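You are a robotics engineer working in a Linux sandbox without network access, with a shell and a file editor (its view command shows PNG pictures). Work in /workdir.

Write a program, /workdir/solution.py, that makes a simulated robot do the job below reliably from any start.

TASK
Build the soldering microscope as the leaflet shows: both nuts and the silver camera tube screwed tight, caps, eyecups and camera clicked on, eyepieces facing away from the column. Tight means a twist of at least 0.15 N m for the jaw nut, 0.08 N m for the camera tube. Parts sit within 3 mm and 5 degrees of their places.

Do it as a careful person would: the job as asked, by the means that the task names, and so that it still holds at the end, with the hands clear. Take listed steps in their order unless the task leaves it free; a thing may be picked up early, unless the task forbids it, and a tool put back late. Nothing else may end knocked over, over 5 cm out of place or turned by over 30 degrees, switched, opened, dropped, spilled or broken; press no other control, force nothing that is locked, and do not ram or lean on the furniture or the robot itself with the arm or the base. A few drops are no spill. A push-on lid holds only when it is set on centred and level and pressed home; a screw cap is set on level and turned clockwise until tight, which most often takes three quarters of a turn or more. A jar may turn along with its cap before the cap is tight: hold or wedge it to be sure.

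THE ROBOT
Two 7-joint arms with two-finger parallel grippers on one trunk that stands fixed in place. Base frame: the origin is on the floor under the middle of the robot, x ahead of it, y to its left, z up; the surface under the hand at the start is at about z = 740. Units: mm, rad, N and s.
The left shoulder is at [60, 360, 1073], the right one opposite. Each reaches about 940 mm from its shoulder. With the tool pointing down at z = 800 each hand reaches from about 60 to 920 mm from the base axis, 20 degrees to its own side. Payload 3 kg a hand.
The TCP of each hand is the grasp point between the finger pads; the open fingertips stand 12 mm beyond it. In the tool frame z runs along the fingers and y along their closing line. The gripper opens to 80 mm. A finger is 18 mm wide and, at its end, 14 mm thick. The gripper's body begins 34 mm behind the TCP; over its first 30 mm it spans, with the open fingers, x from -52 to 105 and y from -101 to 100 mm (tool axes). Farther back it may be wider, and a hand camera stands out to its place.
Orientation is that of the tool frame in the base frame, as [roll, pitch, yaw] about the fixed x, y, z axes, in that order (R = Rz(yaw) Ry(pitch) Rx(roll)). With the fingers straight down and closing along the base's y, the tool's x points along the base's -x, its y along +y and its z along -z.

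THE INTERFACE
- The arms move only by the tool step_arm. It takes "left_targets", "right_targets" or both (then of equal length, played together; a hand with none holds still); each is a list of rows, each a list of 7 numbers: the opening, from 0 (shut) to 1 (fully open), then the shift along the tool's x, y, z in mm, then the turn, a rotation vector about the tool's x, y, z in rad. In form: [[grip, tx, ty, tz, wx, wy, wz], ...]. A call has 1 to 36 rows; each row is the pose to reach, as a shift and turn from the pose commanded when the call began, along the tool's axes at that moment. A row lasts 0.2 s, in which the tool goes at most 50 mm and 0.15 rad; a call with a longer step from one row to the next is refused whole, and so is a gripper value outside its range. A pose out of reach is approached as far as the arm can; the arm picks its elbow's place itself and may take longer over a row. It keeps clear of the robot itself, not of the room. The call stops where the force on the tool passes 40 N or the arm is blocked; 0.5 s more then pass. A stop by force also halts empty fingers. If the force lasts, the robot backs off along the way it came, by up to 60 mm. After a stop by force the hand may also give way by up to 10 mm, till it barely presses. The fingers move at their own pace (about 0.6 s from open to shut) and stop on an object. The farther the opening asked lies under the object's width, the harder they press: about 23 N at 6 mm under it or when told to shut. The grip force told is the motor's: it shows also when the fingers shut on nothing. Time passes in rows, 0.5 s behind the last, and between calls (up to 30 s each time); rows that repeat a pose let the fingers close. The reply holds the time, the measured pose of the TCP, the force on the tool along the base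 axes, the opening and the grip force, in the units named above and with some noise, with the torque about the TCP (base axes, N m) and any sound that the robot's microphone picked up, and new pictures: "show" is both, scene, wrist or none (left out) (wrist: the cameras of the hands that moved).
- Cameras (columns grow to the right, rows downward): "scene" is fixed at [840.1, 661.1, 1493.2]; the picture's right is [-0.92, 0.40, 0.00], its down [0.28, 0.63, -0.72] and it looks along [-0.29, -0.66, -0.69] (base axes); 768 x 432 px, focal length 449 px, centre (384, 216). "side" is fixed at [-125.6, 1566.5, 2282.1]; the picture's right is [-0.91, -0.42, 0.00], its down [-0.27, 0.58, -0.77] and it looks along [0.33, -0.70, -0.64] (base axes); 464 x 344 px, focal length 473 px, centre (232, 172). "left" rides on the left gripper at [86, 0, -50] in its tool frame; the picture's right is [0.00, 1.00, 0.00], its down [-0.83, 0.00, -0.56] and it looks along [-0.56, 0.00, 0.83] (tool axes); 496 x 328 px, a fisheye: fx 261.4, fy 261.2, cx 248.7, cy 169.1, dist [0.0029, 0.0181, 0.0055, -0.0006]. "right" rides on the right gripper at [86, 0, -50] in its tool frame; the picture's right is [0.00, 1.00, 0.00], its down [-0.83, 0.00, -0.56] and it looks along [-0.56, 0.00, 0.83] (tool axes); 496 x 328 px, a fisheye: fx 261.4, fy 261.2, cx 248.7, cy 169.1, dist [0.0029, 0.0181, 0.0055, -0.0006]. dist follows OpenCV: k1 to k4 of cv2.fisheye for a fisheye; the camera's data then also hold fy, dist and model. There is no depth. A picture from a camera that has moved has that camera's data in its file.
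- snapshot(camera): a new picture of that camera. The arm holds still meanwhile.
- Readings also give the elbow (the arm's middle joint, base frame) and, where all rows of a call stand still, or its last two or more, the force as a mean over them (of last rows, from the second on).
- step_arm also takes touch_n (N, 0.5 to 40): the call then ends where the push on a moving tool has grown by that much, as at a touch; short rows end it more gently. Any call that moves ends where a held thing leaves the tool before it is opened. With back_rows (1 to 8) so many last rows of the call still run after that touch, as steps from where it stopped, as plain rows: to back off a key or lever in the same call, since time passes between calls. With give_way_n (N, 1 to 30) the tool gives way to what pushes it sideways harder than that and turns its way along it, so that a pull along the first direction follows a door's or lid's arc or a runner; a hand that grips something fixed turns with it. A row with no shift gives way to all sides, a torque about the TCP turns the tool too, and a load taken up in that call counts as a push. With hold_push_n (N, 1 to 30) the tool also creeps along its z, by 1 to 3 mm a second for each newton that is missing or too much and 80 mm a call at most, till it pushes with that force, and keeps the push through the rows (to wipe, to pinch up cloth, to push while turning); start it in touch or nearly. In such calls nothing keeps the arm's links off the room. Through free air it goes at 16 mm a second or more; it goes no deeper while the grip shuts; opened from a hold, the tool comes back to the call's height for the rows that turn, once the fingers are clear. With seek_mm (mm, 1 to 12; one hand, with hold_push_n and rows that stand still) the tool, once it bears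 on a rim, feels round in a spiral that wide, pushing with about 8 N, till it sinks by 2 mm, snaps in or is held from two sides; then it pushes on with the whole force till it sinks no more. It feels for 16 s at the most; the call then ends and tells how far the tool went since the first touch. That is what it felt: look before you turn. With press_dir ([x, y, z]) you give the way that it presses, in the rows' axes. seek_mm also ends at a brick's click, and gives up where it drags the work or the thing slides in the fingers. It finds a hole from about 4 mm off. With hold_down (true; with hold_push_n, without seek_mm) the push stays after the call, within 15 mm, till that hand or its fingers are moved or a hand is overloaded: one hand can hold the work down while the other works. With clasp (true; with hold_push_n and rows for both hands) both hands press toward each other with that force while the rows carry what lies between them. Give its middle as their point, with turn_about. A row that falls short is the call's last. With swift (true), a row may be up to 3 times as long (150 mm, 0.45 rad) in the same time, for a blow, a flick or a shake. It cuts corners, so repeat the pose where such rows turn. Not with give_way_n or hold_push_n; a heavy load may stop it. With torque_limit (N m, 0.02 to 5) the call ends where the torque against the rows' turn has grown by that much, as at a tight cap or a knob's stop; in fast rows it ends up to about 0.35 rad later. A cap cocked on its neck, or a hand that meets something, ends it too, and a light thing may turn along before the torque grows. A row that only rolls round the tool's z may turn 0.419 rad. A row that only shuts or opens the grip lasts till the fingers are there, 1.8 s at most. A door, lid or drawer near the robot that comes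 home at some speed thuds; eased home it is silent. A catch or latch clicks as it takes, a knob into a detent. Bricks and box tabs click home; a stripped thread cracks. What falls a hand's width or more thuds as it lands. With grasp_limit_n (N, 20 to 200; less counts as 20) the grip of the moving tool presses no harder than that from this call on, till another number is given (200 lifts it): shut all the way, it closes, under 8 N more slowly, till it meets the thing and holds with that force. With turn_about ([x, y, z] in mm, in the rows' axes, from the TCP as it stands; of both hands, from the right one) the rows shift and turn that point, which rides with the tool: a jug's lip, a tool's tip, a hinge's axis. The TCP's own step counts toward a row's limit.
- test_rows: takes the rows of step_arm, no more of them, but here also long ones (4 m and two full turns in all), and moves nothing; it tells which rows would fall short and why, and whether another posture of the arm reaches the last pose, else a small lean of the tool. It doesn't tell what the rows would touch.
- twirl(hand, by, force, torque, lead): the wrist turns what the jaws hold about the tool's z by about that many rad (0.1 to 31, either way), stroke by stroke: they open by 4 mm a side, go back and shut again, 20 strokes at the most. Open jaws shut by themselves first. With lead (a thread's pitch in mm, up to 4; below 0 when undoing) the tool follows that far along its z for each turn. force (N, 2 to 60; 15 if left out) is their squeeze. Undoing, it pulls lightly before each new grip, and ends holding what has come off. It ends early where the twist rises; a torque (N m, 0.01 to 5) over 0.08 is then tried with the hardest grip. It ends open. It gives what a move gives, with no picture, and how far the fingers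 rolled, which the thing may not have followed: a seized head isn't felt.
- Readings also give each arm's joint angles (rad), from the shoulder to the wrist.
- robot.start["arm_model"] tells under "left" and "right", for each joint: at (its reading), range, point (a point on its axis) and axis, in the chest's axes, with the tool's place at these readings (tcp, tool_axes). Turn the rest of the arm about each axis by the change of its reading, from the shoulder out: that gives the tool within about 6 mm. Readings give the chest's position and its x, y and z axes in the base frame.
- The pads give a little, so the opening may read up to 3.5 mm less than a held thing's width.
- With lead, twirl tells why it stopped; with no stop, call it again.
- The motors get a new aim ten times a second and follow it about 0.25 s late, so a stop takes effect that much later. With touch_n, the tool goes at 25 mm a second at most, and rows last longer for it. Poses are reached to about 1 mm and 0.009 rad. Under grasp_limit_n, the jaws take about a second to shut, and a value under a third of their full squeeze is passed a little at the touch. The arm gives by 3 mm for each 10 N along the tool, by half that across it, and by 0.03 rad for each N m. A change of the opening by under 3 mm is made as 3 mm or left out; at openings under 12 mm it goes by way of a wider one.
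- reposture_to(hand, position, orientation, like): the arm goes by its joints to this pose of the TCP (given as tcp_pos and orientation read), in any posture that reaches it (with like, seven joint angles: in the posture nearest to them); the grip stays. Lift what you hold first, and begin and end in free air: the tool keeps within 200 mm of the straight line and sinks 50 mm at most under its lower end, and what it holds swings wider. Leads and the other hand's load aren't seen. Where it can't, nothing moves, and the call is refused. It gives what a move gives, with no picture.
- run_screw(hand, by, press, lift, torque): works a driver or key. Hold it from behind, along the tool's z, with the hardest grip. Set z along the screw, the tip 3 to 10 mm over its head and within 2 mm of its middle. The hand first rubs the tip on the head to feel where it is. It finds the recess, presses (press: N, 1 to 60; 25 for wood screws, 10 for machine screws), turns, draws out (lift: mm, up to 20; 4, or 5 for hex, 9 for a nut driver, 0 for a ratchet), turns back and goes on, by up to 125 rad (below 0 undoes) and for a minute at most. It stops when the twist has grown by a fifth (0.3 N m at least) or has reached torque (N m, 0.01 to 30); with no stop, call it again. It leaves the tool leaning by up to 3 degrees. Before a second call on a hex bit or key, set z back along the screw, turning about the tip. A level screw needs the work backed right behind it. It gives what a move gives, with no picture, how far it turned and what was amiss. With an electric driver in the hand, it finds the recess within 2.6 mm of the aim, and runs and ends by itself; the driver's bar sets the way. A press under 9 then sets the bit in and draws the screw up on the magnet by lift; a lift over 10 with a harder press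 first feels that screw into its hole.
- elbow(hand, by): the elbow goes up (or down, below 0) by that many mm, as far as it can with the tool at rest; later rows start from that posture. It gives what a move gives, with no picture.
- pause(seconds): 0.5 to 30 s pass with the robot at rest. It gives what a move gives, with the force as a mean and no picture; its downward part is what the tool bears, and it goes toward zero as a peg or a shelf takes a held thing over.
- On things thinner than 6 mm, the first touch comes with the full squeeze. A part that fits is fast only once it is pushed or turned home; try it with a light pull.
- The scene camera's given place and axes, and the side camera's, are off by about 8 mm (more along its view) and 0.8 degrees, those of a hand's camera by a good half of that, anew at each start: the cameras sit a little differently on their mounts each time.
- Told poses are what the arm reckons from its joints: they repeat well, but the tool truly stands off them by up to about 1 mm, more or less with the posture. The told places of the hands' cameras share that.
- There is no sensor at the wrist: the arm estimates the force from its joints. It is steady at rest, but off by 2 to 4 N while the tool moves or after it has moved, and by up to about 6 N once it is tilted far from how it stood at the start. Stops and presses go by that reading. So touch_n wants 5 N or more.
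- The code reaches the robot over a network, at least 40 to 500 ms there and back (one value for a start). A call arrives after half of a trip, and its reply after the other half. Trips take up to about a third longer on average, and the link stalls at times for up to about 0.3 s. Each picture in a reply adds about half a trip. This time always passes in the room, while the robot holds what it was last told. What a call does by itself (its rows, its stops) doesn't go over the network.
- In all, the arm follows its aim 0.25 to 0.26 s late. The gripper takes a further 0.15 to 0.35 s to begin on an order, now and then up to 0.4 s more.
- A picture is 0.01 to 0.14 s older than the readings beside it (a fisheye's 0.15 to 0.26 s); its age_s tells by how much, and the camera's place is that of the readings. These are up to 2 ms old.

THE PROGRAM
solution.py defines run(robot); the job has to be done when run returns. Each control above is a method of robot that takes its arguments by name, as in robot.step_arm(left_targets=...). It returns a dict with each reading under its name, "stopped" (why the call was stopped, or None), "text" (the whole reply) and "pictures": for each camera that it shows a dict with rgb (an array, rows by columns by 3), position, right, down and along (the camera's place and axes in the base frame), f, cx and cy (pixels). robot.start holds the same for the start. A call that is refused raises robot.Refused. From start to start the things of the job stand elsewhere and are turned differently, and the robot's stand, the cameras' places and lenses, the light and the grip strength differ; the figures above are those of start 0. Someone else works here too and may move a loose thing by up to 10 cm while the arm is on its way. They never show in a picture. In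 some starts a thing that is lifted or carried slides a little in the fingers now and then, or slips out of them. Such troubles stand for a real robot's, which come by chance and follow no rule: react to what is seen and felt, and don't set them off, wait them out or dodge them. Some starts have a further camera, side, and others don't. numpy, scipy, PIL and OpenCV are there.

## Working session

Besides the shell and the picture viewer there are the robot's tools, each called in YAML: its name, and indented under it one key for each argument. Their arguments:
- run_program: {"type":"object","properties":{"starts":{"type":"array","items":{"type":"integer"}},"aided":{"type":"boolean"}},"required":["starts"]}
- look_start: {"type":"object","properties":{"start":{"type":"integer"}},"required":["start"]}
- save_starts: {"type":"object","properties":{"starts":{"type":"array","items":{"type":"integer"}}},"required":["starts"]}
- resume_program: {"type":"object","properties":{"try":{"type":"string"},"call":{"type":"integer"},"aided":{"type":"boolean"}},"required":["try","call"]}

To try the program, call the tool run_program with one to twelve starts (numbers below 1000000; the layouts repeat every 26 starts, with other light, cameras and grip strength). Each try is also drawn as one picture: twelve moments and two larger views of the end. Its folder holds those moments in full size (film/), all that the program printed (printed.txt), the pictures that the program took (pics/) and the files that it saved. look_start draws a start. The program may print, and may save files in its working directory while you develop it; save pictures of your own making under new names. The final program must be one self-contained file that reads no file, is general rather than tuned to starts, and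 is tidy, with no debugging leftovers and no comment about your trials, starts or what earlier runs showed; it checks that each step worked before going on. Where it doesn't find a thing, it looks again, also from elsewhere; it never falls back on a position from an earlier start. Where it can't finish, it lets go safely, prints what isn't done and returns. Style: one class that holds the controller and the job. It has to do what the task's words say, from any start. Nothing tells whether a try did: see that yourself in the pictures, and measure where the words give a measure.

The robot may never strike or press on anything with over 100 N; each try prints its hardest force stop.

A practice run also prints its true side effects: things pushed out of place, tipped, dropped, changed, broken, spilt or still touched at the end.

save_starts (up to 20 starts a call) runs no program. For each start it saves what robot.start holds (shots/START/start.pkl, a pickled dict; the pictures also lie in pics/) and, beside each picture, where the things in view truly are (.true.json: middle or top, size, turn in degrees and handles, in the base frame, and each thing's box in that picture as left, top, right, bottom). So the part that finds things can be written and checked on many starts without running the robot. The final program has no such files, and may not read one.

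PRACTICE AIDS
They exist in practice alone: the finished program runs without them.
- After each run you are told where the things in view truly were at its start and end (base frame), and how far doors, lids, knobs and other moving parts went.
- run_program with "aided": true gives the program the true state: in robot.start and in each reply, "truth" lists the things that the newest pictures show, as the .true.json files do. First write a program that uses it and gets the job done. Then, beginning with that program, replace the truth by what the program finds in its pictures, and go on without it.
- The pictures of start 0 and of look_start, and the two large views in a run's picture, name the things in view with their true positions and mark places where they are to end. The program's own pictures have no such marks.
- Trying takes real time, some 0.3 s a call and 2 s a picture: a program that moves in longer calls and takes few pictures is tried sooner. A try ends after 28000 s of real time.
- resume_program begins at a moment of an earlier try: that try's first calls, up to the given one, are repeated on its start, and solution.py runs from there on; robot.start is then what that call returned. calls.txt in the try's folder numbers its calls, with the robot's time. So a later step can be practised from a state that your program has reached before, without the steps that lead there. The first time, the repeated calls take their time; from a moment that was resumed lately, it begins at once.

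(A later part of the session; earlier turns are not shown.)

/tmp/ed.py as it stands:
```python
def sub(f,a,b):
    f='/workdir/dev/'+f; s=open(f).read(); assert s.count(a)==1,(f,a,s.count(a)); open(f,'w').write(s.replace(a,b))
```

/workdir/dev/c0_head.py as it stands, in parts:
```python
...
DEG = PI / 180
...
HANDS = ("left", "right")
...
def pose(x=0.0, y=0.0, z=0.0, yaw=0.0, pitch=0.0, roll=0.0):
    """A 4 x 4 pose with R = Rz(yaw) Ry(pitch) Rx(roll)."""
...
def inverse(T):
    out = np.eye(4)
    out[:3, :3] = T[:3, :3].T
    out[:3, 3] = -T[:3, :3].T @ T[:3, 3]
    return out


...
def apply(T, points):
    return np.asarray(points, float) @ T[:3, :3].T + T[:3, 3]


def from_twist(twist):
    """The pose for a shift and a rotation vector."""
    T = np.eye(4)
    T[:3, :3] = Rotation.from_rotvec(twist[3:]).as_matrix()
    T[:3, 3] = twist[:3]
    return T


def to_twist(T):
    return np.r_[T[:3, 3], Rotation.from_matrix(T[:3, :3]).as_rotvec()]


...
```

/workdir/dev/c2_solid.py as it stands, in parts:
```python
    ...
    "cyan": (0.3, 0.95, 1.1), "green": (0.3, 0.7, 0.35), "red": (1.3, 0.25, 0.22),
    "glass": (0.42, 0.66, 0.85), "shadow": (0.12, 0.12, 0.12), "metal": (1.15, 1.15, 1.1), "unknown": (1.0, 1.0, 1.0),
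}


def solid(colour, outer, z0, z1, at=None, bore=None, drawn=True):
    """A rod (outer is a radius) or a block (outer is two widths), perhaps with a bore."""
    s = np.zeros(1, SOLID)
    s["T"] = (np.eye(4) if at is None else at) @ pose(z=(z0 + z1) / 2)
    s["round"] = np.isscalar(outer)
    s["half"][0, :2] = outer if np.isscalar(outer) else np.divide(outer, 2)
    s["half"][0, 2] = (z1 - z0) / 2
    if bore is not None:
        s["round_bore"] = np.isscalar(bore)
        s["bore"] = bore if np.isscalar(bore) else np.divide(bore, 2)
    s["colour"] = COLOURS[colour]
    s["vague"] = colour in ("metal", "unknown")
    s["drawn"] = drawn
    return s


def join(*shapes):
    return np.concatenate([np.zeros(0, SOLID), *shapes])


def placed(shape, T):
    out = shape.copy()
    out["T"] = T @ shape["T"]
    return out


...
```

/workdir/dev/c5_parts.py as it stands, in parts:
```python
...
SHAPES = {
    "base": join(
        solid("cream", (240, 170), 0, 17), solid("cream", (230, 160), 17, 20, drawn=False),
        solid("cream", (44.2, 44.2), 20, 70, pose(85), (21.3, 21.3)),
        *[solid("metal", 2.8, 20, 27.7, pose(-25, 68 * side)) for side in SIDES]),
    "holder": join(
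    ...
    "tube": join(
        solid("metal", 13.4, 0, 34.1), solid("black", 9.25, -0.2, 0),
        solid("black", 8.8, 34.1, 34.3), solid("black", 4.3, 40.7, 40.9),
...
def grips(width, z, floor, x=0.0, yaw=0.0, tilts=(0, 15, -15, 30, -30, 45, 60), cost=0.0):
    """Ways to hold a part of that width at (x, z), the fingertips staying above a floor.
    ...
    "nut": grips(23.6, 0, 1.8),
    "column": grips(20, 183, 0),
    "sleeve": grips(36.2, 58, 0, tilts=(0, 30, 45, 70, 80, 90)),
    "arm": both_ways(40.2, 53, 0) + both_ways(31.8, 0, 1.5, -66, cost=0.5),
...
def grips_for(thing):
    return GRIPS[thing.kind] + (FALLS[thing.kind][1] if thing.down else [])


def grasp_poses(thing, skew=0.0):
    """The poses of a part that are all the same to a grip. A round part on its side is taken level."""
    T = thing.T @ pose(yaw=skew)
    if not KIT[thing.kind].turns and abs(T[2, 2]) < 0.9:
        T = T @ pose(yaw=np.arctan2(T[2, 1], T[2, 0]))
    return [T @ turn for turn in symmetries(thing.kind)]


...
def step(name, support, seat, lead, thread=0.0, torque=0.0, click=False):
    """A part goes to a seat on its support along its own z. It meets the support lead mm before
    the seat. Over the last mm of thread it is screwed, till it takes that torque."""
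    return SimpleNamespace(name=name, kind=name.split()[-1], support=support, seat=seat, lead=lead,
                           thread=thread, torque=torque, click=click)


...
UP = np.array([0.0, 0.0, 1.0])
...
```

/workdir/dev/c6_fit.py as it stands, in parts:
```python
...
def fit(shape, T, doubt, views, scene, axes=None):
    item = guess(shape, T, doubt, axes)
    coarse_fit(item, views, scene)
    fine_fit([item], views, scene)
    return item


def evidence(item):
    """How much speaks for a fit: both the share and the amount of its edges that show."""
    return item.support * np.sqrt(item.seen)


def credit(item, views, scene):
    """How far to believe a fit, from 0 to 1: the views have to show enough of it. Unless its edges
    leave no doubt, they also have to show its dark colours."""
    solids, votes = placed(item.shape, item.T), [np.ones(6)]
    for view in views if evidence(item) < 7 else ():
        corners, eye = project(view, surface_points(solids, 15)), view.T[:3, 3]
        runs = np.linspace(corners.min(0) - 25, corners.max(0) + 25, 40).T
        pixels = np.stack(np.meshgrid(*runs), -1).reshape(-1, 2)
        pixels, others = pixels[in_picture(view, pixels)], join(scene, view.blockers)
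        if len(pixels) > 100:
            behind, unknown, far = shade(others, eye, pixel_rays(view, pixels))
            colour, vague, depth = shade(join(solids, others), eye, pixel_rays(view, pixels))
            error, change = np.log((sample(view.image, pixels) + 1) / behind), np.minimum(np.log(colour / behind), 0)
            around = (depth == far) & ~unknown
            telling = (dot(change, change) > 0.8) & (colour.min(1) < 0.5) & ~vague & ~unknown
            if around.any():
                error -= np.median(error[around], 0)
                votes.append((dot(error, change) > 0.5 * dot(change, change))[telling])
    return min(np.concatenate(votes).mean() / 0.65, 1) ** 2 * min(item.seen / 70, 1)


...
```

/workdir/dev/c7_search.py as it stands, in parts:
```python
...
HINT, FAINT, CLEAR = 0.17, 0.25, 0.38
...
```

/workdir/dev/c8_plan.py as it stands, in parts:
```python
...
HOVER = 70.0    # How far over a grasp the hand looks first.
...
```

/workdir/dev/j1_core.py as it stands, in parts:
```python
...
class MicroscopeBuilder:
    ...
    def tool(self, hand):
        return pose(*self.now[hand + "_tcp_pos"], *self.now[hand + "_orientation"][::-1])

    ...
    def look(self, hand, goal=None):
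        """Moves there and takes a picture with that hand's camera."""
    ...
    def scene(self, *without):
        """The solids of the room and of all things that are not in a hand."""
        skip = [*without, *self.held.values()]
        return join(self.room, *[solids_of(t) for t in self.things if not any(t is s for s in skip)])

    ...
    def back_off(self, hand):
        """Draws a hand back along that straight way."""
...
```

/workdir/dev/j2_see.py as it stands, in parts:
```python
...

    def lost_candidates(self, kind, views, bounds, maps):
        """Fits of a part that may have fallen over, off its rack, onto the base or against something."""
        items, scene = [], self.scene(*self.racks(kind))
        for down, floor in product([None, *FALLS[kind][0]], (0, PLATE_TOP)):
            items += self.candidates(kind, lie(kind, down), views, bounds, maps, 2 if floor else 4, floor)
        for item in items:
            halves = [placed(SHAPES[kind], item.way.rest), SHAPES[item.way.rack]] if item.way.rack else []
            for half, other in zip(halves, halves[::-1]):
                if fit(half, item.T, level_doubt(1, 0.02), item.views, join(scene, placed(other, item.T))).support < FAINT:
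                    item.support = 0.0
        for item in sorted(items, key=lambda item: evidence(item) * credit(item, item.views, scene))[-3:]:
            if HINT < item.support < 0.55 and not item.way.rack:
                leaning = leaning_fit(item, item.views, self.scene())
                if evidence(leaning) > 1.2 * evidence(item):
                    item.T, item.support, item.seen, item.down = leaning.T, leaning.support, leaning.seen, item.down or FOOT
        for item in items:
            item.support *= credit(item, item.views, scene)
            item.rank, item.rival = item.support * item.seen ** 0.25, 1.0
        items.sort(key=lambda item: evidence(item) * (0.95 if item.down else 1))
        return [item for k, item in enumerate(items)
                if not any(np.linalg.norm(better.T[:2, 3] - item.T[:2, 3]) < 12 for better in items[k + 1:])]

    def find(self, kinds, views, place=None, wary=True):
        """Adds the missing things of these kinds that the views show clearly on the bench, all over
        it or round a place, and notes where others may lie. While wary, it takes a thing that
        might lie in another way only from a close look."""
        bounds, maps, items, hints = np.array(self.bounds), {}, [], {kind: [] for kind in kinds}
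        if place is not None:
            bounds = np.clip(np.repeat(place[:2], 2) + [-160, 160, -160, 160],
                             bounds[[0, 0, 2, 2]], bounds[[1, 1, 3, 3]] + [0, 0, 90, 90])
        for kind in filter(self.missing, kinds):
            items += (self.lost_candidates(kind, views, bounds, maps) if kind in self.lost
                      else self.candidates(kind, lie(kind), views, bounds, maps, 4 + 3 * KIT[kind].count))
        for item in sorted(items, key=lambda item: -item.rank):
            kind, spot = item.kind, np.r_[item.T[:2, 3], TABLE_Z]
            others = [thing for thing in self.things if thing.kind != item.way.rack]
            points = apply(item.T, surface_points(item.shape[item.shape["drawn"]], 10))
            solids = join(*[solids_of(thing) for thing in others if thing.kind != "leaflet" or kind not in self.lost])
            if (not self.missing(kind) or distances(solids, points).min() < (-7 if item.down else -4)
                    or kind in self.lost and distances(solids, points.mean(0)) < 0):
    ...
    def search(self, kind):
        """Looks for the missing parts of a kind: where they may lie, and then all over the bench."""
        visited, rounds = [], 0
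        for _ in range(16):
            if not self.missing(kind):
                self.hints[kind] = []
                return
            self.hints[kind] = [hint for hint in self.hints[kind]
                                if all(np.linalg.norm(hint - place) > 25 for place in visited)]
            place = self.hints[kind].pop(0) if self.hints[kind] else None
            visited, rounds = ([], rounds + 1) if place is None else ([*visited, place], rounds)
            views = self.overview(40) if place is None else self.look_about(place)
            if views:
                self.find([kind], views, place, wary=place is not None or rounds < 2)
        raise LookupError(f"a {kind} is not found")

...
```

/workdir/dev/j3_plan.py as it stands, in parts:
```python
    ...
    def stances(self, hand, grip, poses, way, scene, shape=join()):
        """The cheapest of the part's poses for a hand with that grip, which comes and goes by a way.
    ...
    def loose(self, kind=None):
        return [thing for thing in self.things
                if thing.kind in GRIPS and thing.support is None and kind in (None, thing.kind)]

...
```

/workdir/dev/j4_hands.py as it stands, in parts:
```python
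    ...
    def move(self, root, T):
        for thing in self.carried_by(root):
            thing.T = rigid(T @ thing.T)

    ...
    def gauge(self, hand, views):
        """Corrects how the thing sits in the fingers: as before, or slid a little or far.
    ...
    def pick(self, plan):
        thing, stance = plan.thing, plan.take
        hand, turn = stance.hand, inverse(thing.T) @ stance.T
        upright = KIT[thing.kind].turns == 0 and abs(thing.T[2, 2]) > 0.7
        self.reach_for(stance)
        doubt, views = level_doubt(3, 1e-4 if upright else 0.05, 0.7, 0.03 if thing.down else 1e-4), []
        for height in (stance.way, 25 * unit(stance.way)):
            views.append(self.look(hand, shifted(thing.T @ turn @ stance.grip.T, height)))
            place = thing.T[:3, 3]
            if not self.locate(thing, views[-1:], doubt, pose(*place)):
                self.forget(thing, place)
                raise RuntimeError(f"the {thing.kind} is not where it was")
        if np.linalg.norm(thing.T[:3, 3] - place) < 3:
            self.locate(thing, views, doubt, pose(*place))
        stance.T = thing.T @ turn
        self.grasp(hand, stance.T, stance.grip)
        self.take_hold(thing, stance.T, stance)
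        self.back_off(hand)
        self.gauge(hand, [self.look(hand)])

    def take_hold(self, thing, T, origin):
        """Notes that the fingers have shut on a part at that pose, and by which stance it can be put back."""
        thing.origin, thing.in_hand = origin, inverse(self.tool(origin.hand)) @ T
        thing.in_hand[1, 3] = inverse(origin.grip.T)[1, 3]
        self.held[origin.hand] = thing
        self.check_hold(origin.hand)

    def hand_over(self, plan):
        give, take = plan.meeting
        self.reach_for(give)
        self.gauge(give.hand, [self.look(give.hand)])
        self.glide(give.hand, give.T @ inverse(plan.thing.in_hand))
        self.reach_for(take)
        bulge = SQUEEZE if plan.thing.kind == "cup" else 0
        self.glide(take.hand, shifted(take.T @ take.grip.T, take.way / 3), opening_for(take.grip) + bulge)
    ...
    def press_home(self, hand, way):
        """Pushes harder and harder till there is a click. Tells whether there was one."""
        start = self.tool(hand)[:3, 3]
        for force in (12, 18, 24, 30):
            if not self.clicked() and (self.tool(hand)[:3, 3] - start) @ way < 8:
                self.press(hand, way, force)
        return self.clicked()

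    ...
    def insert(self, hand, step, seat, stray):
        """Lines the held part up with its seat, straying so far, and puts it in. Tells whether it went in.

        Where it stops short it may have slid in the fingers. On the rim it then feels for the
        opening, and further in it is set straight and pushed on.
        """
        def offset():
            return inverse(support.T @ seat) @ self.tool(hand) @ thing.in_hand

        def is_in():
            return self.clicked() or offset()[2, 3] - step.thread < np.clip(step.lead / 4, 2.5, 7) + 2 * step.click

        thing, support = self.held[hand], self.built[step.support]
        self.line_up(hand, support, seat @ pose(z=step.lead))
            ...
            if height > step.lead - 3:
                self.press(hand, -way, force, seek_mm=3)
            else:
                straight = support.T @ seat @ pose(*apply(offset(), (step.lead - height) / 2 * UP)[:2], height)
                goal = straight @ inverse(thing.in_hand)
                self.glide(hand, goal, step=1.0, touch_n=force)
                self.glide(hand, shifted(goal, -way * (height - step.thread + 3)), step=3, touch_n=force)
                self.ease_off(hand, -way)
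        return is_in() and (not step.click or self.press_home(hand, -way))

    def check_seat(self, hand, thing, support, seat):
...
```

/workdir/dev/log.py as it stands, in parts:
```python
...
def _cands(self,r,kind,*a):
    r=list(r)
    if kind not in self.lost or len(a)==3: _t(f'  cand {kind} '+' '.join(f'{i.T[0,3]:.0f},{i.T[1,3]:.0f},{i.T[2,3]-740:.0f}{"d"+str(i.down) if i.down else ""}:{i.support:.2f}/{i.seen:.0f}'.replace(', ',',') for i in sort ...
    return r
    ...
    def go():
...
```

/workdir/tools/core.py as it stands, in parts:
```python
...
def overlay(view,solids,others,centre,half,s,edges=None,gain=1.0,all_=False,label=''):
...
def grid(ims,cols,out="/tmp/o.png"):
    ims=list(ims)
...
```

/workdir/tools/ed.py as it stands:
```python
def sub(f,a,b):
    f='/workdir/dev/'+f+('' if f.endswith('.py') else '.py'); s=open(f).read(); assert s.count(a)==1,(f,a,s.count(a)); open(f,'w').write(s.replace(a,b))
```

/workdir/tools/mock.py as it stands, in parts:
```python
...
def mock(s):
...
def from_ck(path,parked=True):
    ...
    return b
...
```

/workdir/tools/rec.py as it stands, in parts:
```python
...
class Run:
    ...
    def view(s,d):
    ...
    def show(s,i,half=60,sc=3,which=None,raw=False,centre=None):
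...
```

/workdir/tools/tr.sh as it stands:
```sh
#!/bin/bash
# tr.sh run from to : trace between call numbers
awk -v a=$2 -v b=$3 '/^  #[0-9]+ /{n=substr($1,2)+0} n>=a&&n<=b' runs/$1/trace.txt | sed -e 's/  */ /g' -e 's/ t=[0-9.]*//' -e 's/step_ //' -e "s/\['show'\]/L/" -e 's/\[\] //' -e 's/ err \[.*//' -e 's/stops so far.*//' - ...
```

```bash
cd /workdir; export OMP_NUM_THREADS=1 OPENBLAS_NUM_THREADS=1; cat tools/rec.py
```

```text
exec(open('/workdir/tools/sv.py').read())
from PIL import Image
class Run:
    def __init__(s,n):
        s.d=sorted(glob.glob(f'/workdir/runs/{n}*'.replace('/*','')))[0]; s.R=pickle.load(open(s.d+'/rec.pkl','rb'))
        s.files=sorted(f for f in glob.glob(s.d+'/pics/*.png'))
    def view(s,d):
        v=SimpleNamespace(**d); f=d.get('file')
        if f is None:
            if not hasattr(s,'J'): s.J=[(f,json.load(open(f[:-3]+'json'))) for f in s.files if f[-8:-4] in('left','ight')]
            fs=sorted((x for x in s.J if v.hand in x[0]),key=lambda x:np.linalg.norm(np.array(x[1]['position'])-apply(v.tool,[86,0,-50]))+100*np.linalg.norm(np.array(x[1]['right'])-v.tool[:3,1]))
            f=fs[0][0]
            if 'key' in d: f=min((x[0] for x in fs[:4]),key=lambda f:abs(cv2.GaussianBlur(np.array(Image.open(f).convert('RGB'),np.float32),(0,0),0.6)[::37,::41].sum()-d['key']))
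        v.image=cv2.GaussianBlur(np.array(Image.open(f).convert('RGB'),np.float32),(0,0),0.6); v.file=f; return v
    def show(s,i,half=60,sc=3,which=None,raw=False,centre=None):
        r=s.R[i]; out=[]
        for k,d in enumerate(r['views']):
            if which is not None and k not in [w%len(r['views']) for w in which]: continue
            v=s.view(d); S=placed(r['shape'],r['T']); c=S['T'][:,:3,3].mean(0) if centre is None else apply(r['T'],centre)
            if raw: out.append(overlay(v,None,None,c,half,sc,label=f'{i} raw'))
            out.append(overlay(v,S,r['scene'],c,half,sc,label=f"{i} {r['who']} {r['kind']} {r['support']:.2f}"))
        return out
```

```bash
cd /workdir; export OMP_NUM_THREADS=1 OPENBLAS_NUM_THREADS=1; cat > /tmp/a.py <<'E'
exec(open('/workdir/tools/rec.py').read())
R=Run('041_start141')
ims=R.show(206,80,2,raw=True,centre=[0,0,120])+R.show(207,80,2,raw=True,centre=[0,0,150])+R.show(109,80,2,raw=True,centre=[0,0,120])+R.show(110,80,2,centre=[0,0,120])+R.show(209,80,2,centre=[0,0,120])+R.show(114,80,2,raw=True,centre=[0,0,100])[:4]+R.show(116,80,2,centre=[0,0,100])[:2]+R.show(115,80,2,centre=[0,0,100])[:2]
grid(ims,4)
E
python /tmp/a.py
```

```text
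(no output)
```

View /tmp/o.png

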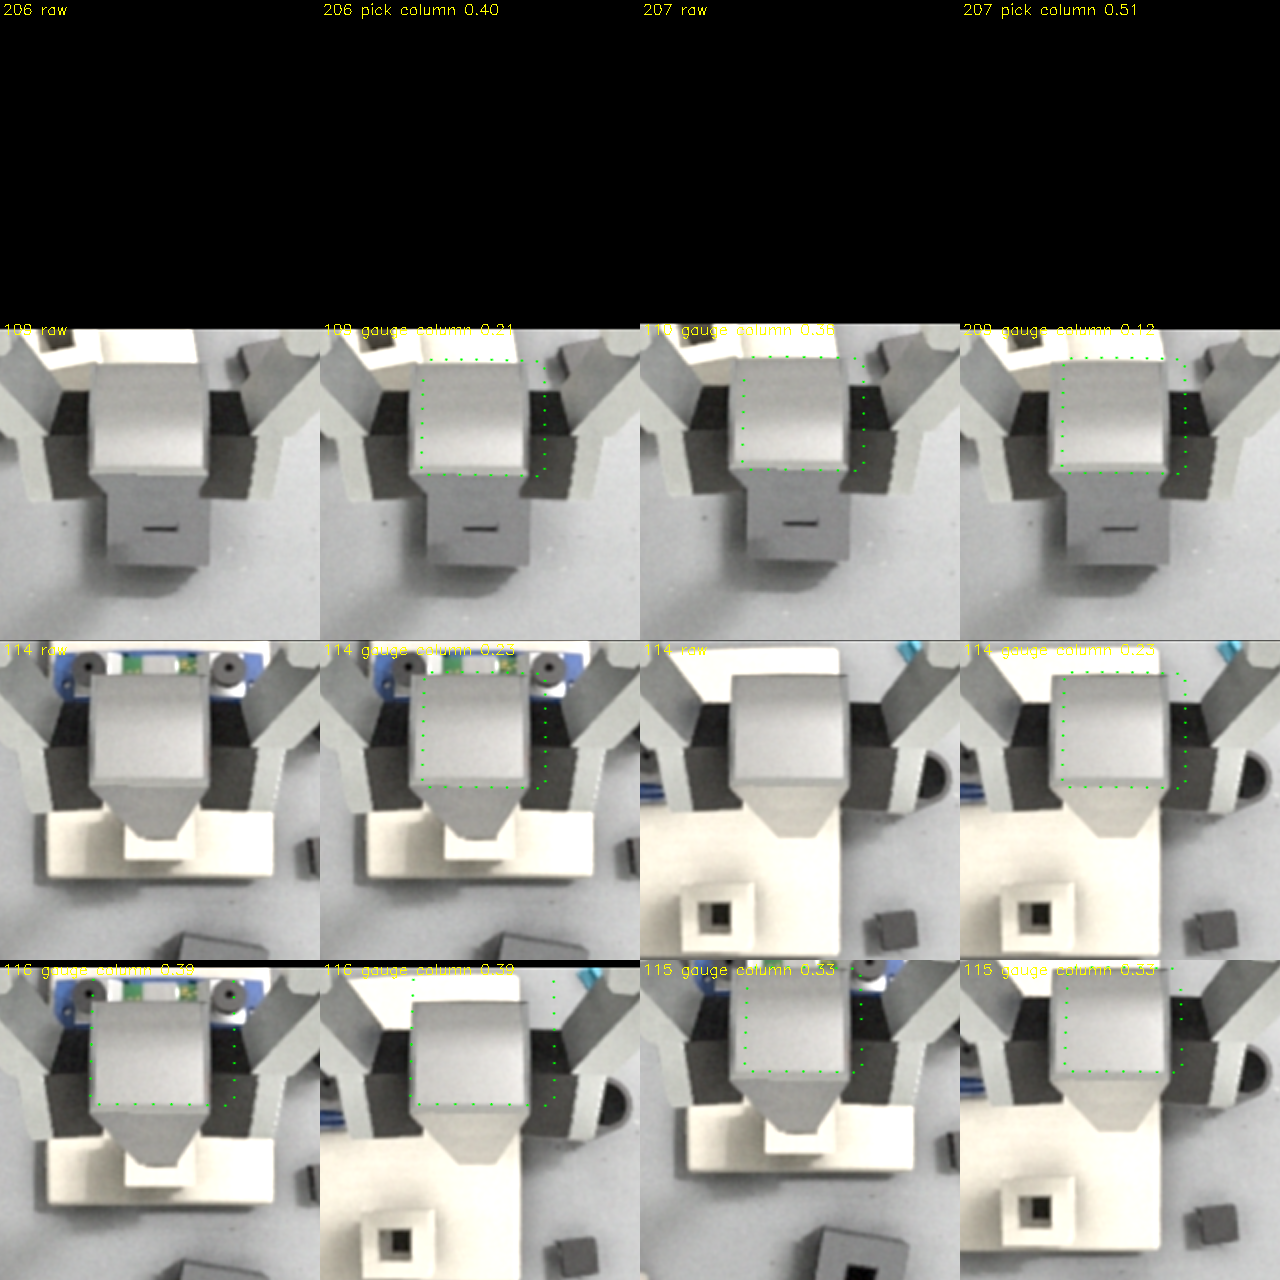

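```bash
cd /workdir; sed -n 60,130p dev/c3_view.py; sed -n 120,171p dev/c2_solid.py
```

```text
    flat = pixels.reshape(len(pixels), -1, 2).astype(np.float32)
    values = cv2.remap(image, flat, None, cv2.INTER_LINEAR, borderMode=cv2.BORDER_REPLICATE)
    return values.reshape(pixels.shape[:-1] + image.shape[2:])


def visible_edges(view, solids, others, pitch=3.5):
    """The edge points that the view should show clearly, with the colour step across each."""
    eye = view.T[:3, 3]
    spacing = pitch * np.linalg.norm(solids["T"][:, :3, 3].mean(0) - eye) / view.focal[0]
    points, tangents, source = edge_points(solids, eye, spacing)
    scene = join(solids, others, view.blockers)
    pixels = project(view, points)
    way = project(view, points + 0.2 * tangents) - pixels
    far = np.linalg.norm(points - eye, axis=1)
    keep = in_picture(view, pixels, 5) & (np.linalg.norm(way, axis=1) > 0.06 * view.focal[0] / far)
    keep[keep] = cast(scene, eye, unit(points[keep] - eye))[0] > far[keep] - 1.0
    points, pixels, far, source, tangents = points[keep], pixels[keep], far[keep], source[keep], tangents[keep]
    across = unit(way[keep])[:, ::-1] * [1, -1]
    probes = pixels[:, None] + across[:, None] * np.array([-2.6, -0.5, 0.5, 2.6])[:, None]
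    colour, vague, depth = shade(scene, eye, pixel_rays(view, probes.reshape(-1, 2)))
    colour, vague, depth = colour.reshape(-1, 4, 3), vague.reshape(-1, 4), depth.reshape(-1, 4)
    steps = np.linalg.norm(np.diff(colour, axis=1), axis=2)
    unsure = vague[:, 1] | vague[:, 2]
    jump = abs(depth[:, 1] - depth[:, 2]) > 4
    contrast = np.where(unsure & (jump | (steps[:, 1] > 0.05)), np.maximum(steps[:, 1], 0.3), steps[:, 1])
    trust = np.clip(contrast / 0.6, 0, 1) * np.clip(1.3 - steps[:, ::2].max(1) / (contrast + 1e-6), 0, 1)
    trust = np.where(jump & (contrast < 0.15), 0.12, trust)
    trust *= np.where(jump | (points[:, 2] > TABLE_Z + 1.5), 1.0, 0.3)
    keep = (trust > 0.1) & (depth.min(1) > far - 25)
    step = unit(colour[:, 2] - colour[:, 1]) * (steps[:, 1] > np.where(unsure, 0.9, 0.3))[:, None]
    return SimpleNamespace(points=points[keep], pixels=pixels[keep], across=across[keep],
                           tangents=tangents[keep], step=step[keep], trust=trust[keep], source=source[keep])


def edge_strength(change, level, step):
    """How clearly a change of colour shows an expected step (of any kind, if that is zero)."""
    size = np.where(step.any(-1), dot(change, step), 0.8 * np.sqrt(dot(change, change)))
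    return np.maximum(size, 0) / (0.05 * level + 3.0)


def find_edges(view, edges, reach):
    """Notes the four clearest colour steps across each edge point: their offsets and strengths."""
    offsets = np.arange(-reach - 1, reach + 1.1, 0.5)
    along = edges.across[:, ::-1] * [1, -1]
    line = edges.pixels[:, None] + edges.across[:, None] * offsets[:, None]
    profile = sum(sample(view.image, line + k * along[:, None]) for k in (-1.1, 0, 1.1)) / 3
    level = profile.mean((1, 2))[:, None]
    strength = edge_strength(profile[:, 2:] - profile[:, :-2], level, edges.step[:, None])
    strength = ndimage.gaussian_filter1d(strength, 0.8, axis=1)
    before, mid, after = strength[:, :-2], strength[:, 1:-1], strength[:, 2:]
    peaks = np.where((mid > before) & (mid >= after), mid, 0)
    spot = offsets[2:-2] + 0.25 * (before - after) / np.minimum(before - 2 * mid + after, -1e-9)
    top = np.argsort(-peaks, axis=1)[:, :4]
    edges.strength = np.take_along_axis(peaks, top, 1)
    edges.offset = np.where(edges.strength > 0, np.take_along_axis(spot, top, 1), 99.0)


def edge_slopes(view, edges, points):
    """By how many pixels each point moves across its edge for a mm along each base axis."""
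    pixels = project(view, points)
    return np.stack([dot(project(view, points + 0.1 * e) - pixels, edges.across) * 10 for e in np.eye(3)], 1)


def match_edges(view, edges, points, width):
    """Each point's miss in pixels, and its weight."""
    misses = edges.offset - dot(project(view, points) - edges.pixels, edges.across)[:, None]
    clear = edges.strength ** 2 / (edges.strength ** 2 + 1)
    weights = clear * edges.strength / (edges.strength.max(1, keepdims=True) + 1e-6)
    weights = weights / (1 + (misses / width) ** 2) ** 2
    best = weights.argmax(1)[:, None]
    return np.take_along_axis(misses, best, 1)[:, 0], np.take_along_axis(weights, best, 1)[:, 0] * edges.trust


def rim_points(half, is_round, spacing):
    """Points on the outline of a cross-section, scaled to unit size, and their tangents."""
    if is_round:
        count = max(10, int(2 * PI * half[0] / spacing))
        a = np.arange(count) * 2 * PI / count
        return np.c_[np.cos(a), np.sin(a)], np.c_[-np.sin(a), np.cos(a)]
    points, tangents = [], []
    for k in (0, 1):
        run = spread(half[k], spacing)
        for side in (-1, 1):
            points.append(np.roll(np.c_[run, np.full(len(run), side)], k, 1))
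            tangents.append(np.tile(np.roll([1.0, 0.0], k), (len(run), 1)))
    return np.vstack(points), np.vstack(tangents)


def spread(half, spacing):
    count = int(np.clip(2 * half / spacing, 1, 30))
    return (np.arange(count) + 0.5) * 2 / count - 1


def edge_points(solids, eye, spacing):
    """Points on the edges and outlines of solids as seen from the eye, and their tangents."""
    points, tangents, source = [], [], []
    for k, s in enumerate(solids):
        if not s["drawn"]:
            continue
        seen_from = apply(inverse(s["T"]), eye)
        sections = [(s["half"][:2], s["round"])]
        if s["bore"][0] > 0:
            sections.append((s["bore"], s["round_bore"]))
        for is_bore, (half, is_round) in enumerate(sections):
            rim, along = rim_points(half, is_round, spacing)
            ends = (-1, 1) if s["half"][2] > 0.3 else (np.sign(seen_from[2]),)
            spots = [np.c_[rim, np.full(len(rim), end)] for end in ends]
            ways = [np.c_[along, np.zeros(len(rim))] for _ in ends]
            corners = [(-1, -1), (-1, 1), (1, -1), (1, 1)]
            if is_round:
                off = np.arccos(min(1.0, half[0] / (np.hypot(*seen_from[:2]) + 1e-9)))
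                a = np.arctan2(seen_from[1], seen_from[0]) + np.array([-off, off])
                corners = np.c_[np.cos(a), np.sin(a)]
            if not is_bore and s["half"][2] > 1.2:
                run = spread(s["half"][2], spacing)
                spots += [np.c_[np.tile(corner, (len(run), 1)), run] for corner in corners]
                ways += [np.tile([0.0, 0.0, 1.0], (len(run), 1)) for _ in corners]
            spots = np.vstack(spots)
            points.append(apply(s["T"], spots * np.r_[half, s["half"][2]]))
            tangents.append(np.vstack(ways) @ s["T"][:3, :3].T)
            source.append(np.c_[spots, np.full(len(spots), k), np.full(len(spots), is_bore)])
    return np.vstack(points), np.vstack(tangents), np.vstack(source)
```

```bash
cd /workdir; export OMP_NUM_THREADS=1 OPENBLAS_NUM_THREADS=1; cat mc/a.txt | cut -c1-150 | grep -E "FAIL|again"; wc -l mc/a.txt; tools/tr.sh 041_start141 651 700 170 | grep -v "^ #.* L p=" | cut -c1-160 | grep -E "^\*|cand|pick|touch|w=[23]0" | head -50; cat > /tmp/a.py <<'E'
exec(open('/workdir/tools/mock.py').read())
np.set_printoptions(precision=2,suppress=True)
b=from_ck('/workdir/runs/041_start141/ck_end.pkl')
t=b.loose('column')[0]; print(t.T,t.down,[ (x.kind,x.T[:3,3]) for x in b.things if x.kind=='block'])
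sc=b.scene(t); out=[]
for grip in grips_for(t):
    for h in HANDS:
        s=b.stances(h,grip,grasp_poses(t),HOVER*UP,sc,SHAPES['column'])
        if s.cost<50: out.append((round(s.cost+grip.cost,1),h,round(grip.tilt/DEG),grip.T[2,3].round(),round(grip.cost,1)))
print(sorted(out)[:12])
E
python /tmp/a.py
```

```text
7 151 head (0.98,0,-0.21) way^ [553  22] -> again FAIL 237s
8 133 column (1,0,0) pick [851  -1] -> again FAIL 11s
19 131 arm (0.1,0.84,-0.53) pick [597 296] -> again FAIL 15s
20 136 column (1,0,0) pick [764 233] -> again FAIL 20s
29 136 board T way^ [561 -39] -> again FAIL 57s
33 136 arm (0.1,0.84,-0.53) seat [ 803 -233] -> again FAIL 15s
36 128 nut T seat [697 -50] -> again FAIL 31s
38 124 cap (1,0,0) way [532  99] -> again FAIL 16s
50 134 eyepiece U way^ [764  -2] -> again FAIL 105s
48 mc/a.txt
* TROUBLE it does not go on
* ASIDE column [910. 99.]
 #655 l ['touch_n'] p=[912.6 96.8 973.7] F=[-2.4 1.1 -1.7] Tz=-0.08 w=19.9 g=33.3 
 #656 l ['touch_n'] p=[912.3 98.2 961.8] F=[-2. 0.9 0.2] Tz=-0.09 w=19.9 g=34.2 
 #657 l ['touch_n'] p=[912.7 98. 955.5] F=[-1.3 0.6 1.4] Tz=-0.17 w=19.9 g=34.2 stopped in row 4 (left hand): touch
 #660 l ['touch_n'] p=[913.3 97.9 973.5] F=[-1.1 -0.2 -1.5] Tz=-0.27 w=19.9 g=33.9 
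 #661 l ['touch_n'] p=[911.6 97. 962. ] F=[-0.9 -0.4 -1.4] Tz=-0.21 w=19.9 g=33.9 
 #662 l ['touch_n'] p=[911.8 96.6 955.7] F=[-1.9 0.6 0.2] Tz=-0.18 w=19.9 g=34.2 stopped in row 4 (left hand): touch
 #665 l ['touch_n'] p=[912.4 97.9 972.9] F=[-1.8 0.1 -1.3] Tz=-0.28 w=19.9 g=33.9 
 #666 l ['touch_n'] p=[913. 96.5 961.7] F=[-0.8 0.5 0.1] Tz=-0.4 w=19.9 g=34.1 
 #667 l ['touch_n'] p=[912.5 96.7 955.6] F=[-1.2 0.4 1.1] Tz=-0.26 w=19.9 g=33.9 stopped in row 4 (left hand): touch
 #669 l p=[912.3 96.7 956. ] F=[-1.4 0.3 2.2] Tz=-0.27 w=30.0 g=0.0 
 #670 l p=[912.5 97.1 970.6] F=[-1.2 -0.1 1.6] Tz=-0.22 w=30.0 g=0.0 
 #671 l p=[912.4 96.9 996.5] F=[-0.9 0.4 1.6] Tz=-0.25 w=30.0 g=0.1 
* pick column [909.99 98.6 743.13] left 45 [ 0. 0. 183.] 0.0 0.5 0.6
 #672 repos l p=[909.8 98.8 996.6] F=[-0.4 -0.1 0.3] Tz=-0.19 w=30.0 g=0.2 
 [287] pick column sup 0.45 seen 14 move [ 0.78 -4.55 0.03 0. 0. -0.31]
 [288] pick column sup 0.34 seen 16 move [ 1.98 -3.91 -0. 0. 0. 0.25]
 #675 l ['touch_n'] p=[912.8 90.2 926.7] F=[-0.8 -0.2 1.6] Tz=-0.22 w=30.0 g=0.0 
* TROUBLE the column is not in the fingers
* SEARCH ['column'] [913. 90.]
 cand column 816,117,26d(1,0,0):0.58/82 755,2,20d(0,0,-1):0.16/87 755,139,20d(0,0,-1):0.14/68 775,-54,-0d(0,0,-1):0.13/49 780,235,-1d(0,0,-1):0.14/44
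* SEARCH ['column'] [816. 117.]
 cand column 814,116,27d(1,0,0):0.53/244 731,-33,14d(1,0,0):0.46/199 774,141,15d(1,0,0):0.28/211 847,126,0d(1,0,0):0.27/77 731,188,0d(0,0,-1):0.20/144
* TROUBLE no hand can get at the column
* TROUBLE no hand can get at the column
* TROUBLE no hand can get at the column
[[  0.09   0.15   0.98 714.52]
 [  0.01   0.99  -0.15 130.22]
 [ -1.     0.03   0.09 768.19]
 [  0.     0.     0.     1.  ]] (1, 0, 0) [('block', array([911.55, 105.37, 738.87]))]
[]
```

```bash
cd /workdir; export OMP_NUM_THREADS=1 OPENBLAS_NUM_THREADS=1; cat > /tmp/a.py <<'E'
exec(open('/workdir/tools/rec.py').read())
R=Run('041_start141')
ims=[]
for i in (106,107,206,207,287,288):
    r=R.R[i]; v=R.view(r['views'][-1]); S=placed(r['shape'],r['T']); c=S['T'][0,:3,3]+[0,0,100]
    ims+=[overlay(v,placed(r['shape'],r['T0']),r['scene'],c,53,3,label=f'{i} before'),overlay(v,S,r['scene'],c,53,3,label=f'{i} {r["support"]:.2f}')]
grid(ims,4)
E
python /tmp/a.py
```

```text
(no output)
```

View /tmp/o.png

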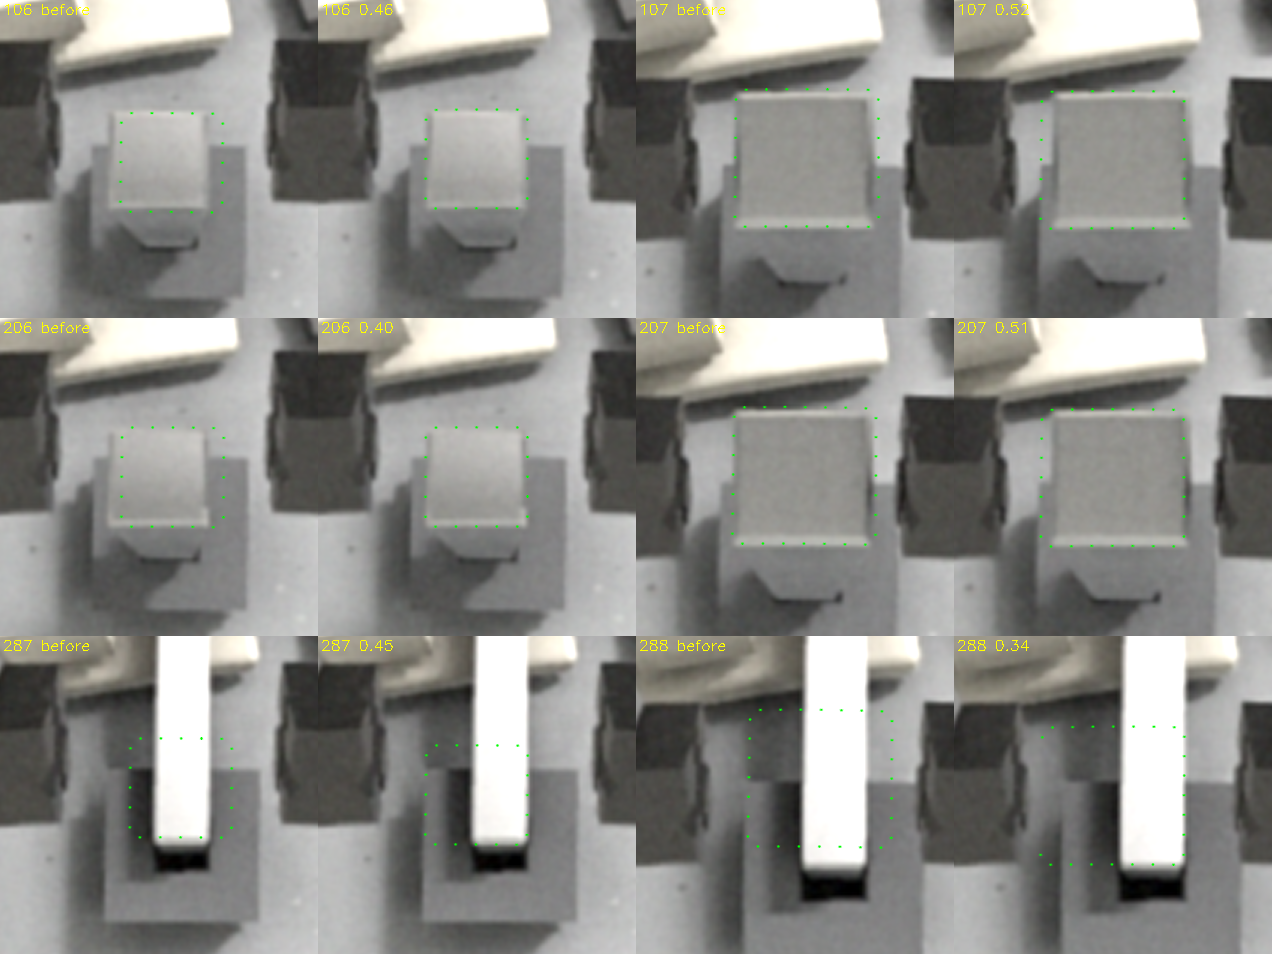

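```bash
cd /workdir; export OMP_NUM_THREADS=1 OPENBLAS_NUM_THREADS=1; pkill -f tools/mc.py; cat > /tmp/a.py <<'E'
exec(open('/workdir/tools/rec.py').read())
import sys
for d in sorted(glob.glob('/workdir/runs/04[01]_*')):
    R=Run(os.path.basename(d)); out={'left':[],'right':[]}; last=None
    for i,r in enumerate(R.R):
        if r['who']=='gauge' and last=='pick' and r['kind'] in('nut','ring','lens','camera','eyepiece','cap','jaw','board'):
            v=R.view(r['views'][0]); it=fit(r['shape'],r['T0'],[1.5,2,1.5,1e-3,0.02,1e-3],[v],join(),r['axes']); ih=inverse(r['axes'])@it.T
            c=apply(ih,r['shape']['T'][:,:3,3].mean(0))
            if it.support>0.35: out[v.hand].append((c[1],it.move[0]*0.83+it.move[2]*0.56))
        last=r['who']
    print(os.path.basename(d),*[f"{h[0]} n{len(o)} y {np.median(np.array(o)[:,0]):5.2f}±{np.std(np.array(o)[:,0]):.2f} v {np.median(np.array(o)[:,1]):5.2f} |" for h,o in out.items() if o],flush=True)
E
python /tmp/a.py
```

```text
040_start126 l n5 y  0.26±0.07 v -0.03 | r n5 y -0.05±0.03 v -0.11 |
040_start127 l n1 y  0.03±0.00 v -0.21 | r n8 y  0.11±0.08 v -0.09 |
040_start128 l n7 y -0.22±0.11 v  0.08 | r n3 y  0.35±0.04 v -0.01 |
040_start129 l n4 y  0.14±0.09 v  0.11 | r n6 y  0.53±0.03 v -0.08 |
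040_start130 l n3 y -0.18±0.07 v -0.15 | r n7 y  0.49±0.04 v -0.16 |
040_start131 l n4 y  0.42±0.08 v  0.06 | r n7 y -0.00±0.13 v -0.15 |
040_start132 l n4 y  0.33±0.07 v  0.06 | r n7 y  0.01±0.05 v -0.47 |
040_start133 l n4 y  0.60±0.04 v -0.32 | r n7 y  0.05±0.08 v -0.27 |
040_start134 l n6 y  1.46±0.10 v -0.30 | r n4 y -0.35±0.05 v -0.02 |
040_start135 l n5 y -0.02±0.02 v -0.19 | r n6 y  0.08±0.06 v -0.08 |
040_start136 l n3 y  0.98±0.07 v -0.38 | r n8 y  0.04±0.03 v  0.00 |
040_start151 l n4 y  0.78±0.10 v -0.21 | r n4 y -0.15±0.03 v -0.28 |
041_start137 l n6 y  0.04±0.12 v -0.03 | r n4 y  0.01±0.03 v  0.09 |
041_start138 l n8 y  0.60±0.03 v -0.17 | r n3 y  0.04±0.05 v -0.45 |
041_start139 l n9 y  0.42±0.07 v -0.09 | r n4 y -0.08±0.04 v -0.07 |
041_start140 l n5 y  0.05±0.06 v -0.16 | r n5 y  0.28±0.04 v -0.07 |
041_start141 l n5 y  1.38±0.09 v -0.13 |
041_start142 l n5 y  0.52±0.09 v -0.11 | r n5 y  0.46±0.01 v -0.09 |
041_start143 l n7 y  0.46±0.05 v -0.14 | r n5 y  0.54±0.06 v  0.04 |
041_start145 l n8 y  0.37±0.11 v -0.20 | r n3 y -0.24±0.04 v -0.06 |
041_start146 l n4 y  0.28±0.02 v -0.30 | r n6 y  0.32±0.07 v  0.19 |
041_start147 l n7 y  0.23±0.18 v -0.38 | r n3 y -0.00±0.03 v -0.20 |
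041_start154 l n6 y -0.14±0.08 v  0.07 | r n2 y  0.38±0.02 v  0.24 |
041_start180 l n7 y  0.13±0.08 v -0.00 | r n3 y  0.16±0.05 v -0.05 |
```

```bash
cd /workdir; export OMP_NUM_THREADS=1 OPENBLAS_NUM_THREADS=1; cat > /tmp/e.py <<'E'
exec(open('tools/ed.py').read())
sub('j4_hands','''        thing.origin, thing.in_hand = origin, inverse(self.tool(origin.hand)) @ T
        thing.in_hand[1, 3] = inverse(origin.grip.T)[1, 3]
''','''        slide = to_twist(inverse(self.tool(origin.hand)) @ T @ origin.grip.T) * [1, 0, 1, 0, 1, 0]
        thing.origin, thing.in_hand = origin, from_twist(slide) @ inverse(origin.grip.T)
''')
sub('j4_hands','''        self.back_off(hand)
        self.gauge(hand, [self.look(hand)])

    def take_hold''','''        self.back_off(hand)
        view = self.look(hand)
        if not thing.down and thing.kind not in ("cup", "tube"):
            self.centre_camera(view)
        self.gauge(hand, [view])

    def centre_camera(self, view):
        """Corrects a camera's mount, and the view, by the held part, which is midway between the
        fingers. What the camera sees as far off as where it was calibrated stays as it is."""
        thing = self.held[view.hand]
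        item = fit(SHAPES[thing.kind], view.tool @ thing.in_hand, [1, 1, 1, 1e-3, 0.01, 1e-3],
                   [view], self.scene(), view.tool)
        if item.support > CLEAR:
            self.mount[view.hand] = self.mount[view.hand] @ pose(z=260, pitch=item.move[1] / 170) @ pose(z=-260)
            view.T = view.tool @ self.mount[view.hand]

    def take_hold''')
sub('j4_hands','''        return is_in() and (not step.click or self.press_home(hand, -way))
''','''        if step.lead > 40 and offset()[2, 3] < 20:
            return True
        return is_in() and (not step.click or self.press_home(hand, -way))
''')
sub('j4_hands','''opening, and further in it is set straight and pushed on.
''','''opening, and further in it is set straight and pushed on. Deep on a long seat it can be let go.
''')
sub('c5_parts','''    "column": grips(20, 183, 0),
''','''    "column": grips(20, 183, 0, tilts=(0, 15, -15, 30, -30)) + grips(20, 183, 0, tilts=(38, 45, 60), cost=1.5),
''')
sub('c5_parts','''solid("metal", 13.4, 0, 34.1), solid("black", 9.25, -0.2, 0),''','''solid("metal", 13.4, 0, 34.1), solid("hollow", 9.25, -0.2, 0),''')
sub('c2_solid','''    "glass": (0.42, 0.66, 0.85), "shadow": (0.12, 0.12, 0.12), "metal": (1.15, 1.15, 1.1), "unknown": (1.0, 1.0, 1.0),
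''','''    "glass": (0.42, 0.66, 0.85), "shadow": (0.12, 0.12, 0.12),
    "metal": (1.15, 1.15, 1.1), "hollow": (0.34, 0.33, 0.31), "unknown": (1.0, 1.0, 1.0),
''')
sub('c2_solid','''colour in ("metal", "unknown")''','''colour in ("metal", "hollow", "unknown")''')
sub('c6_fit','''def credit(item, views, scene):
    """How far to believe a fit, from 0 to 1: the views have to show enough of it. Unless its edges
    leave no doubt, they also have to show its dark colours."""
    solids, votes = placed(item.shape, item.T), [np.ones(6)]
    for view in views if evidence(item) < 7 else ():
''','''def credit(item, views, scene, least=0.0):
    """How far to believe a fit, up to 1: the views have to show enough of it. Unless its edges leave
    no doubt, they also have to show its dark colours, or it gets only the least."""
    solids, votes = placed(item.shape, item.T), [np.ones(6)]
    for view in views if evidence(item) < 7 else ():
''')
sub('c6_fit','''    return min(np.concatenate(votes).mean() / 0.65, 1) ** 2 * min(item.seen / 70, 1)''','''    return np.clip((np.concatenate(votes).mean() / 0.65) ** 2, least, 1) * min(item.seen / 70, 1)''')
sub('j2_see','def lost_candidates(self, kind, views, bounds, maps):','def lost_candidates(self, kind, views, bounds, maps, wary):')
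sub('j2_see','item.support *= credit(item, item.views, scene)','item.support *= credit(item, item.views, scene, 0.0 if wary else 0.8)')
sub('j2_see','self.lost_candidates(kind, views, bounds, maps) if','self.lost_candidates(kind, views, bounds, maps, wary) if')
sub('j2_see','wary=place is not None or rounds < 2','wary=rounds < 2')
s=open('dev/log.py').read().replace("or len(a)==3:","or len(a)==4:"); open('dev/log.py','w').write(s)
E
python /tmp/e.py; cat > /tmp/a.py <<'E'
exec(open('/workdir/tools/rec.py').read())
R=Run('041_start141'); np.set_printoptions(precision=2,suppress=True)
C=lambda d:pose(z=260,pitch=d/170)@pose(z=-260)
for i,r in enumerate(R.R):
    if r['who']=='gauge' and R.R[i-1]['who']=='pick':
        v=R.view(r['views'][0]); o=[]
        for d in (0,1.38):
            v.T=v.T@C(d); it=fit(r['shape'],r['T0'],[1,1,1,1e-3,0.01,1e-3],[v],join(),r['axes']); o.append(f'{it.move[:3]} {it.support:.2f}')
        print(i,r['kind'],*o)
E
python /tmp/a.py
```

```text
3 holder [ 0.09  1.14 -0.01] 0.43 [ 0.1   0.03 -0.06] 0.38
22 board [-0.34  1.16 -0.19] 0.51 [-0.12 -0.16 -0.4 ] 0.49
40 jaw [-0.19  1.39  0.26] 0.52 [-0.24  0.24  0.29] 0.54
56 jaw [-1.08  1.37  0.39] 0.53 [-1.09  0.18  0.37] 0.53
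75 nut [-0.06  1.27 -0.19] 0.66 [-0.17  0.13 -0.12] 0.72
92 nut [-0.29  1.3   0.23] 0.66 [-0.29  0.15  0.21] 0.62
109 column [-0.91  2.11  0.86] 0.48 [-0.9   0.83  0.86] 0.56
209 column [-1.18  2.27  0.84] 0.51 [-1.15  0.98  0.8 ] 0.55
```

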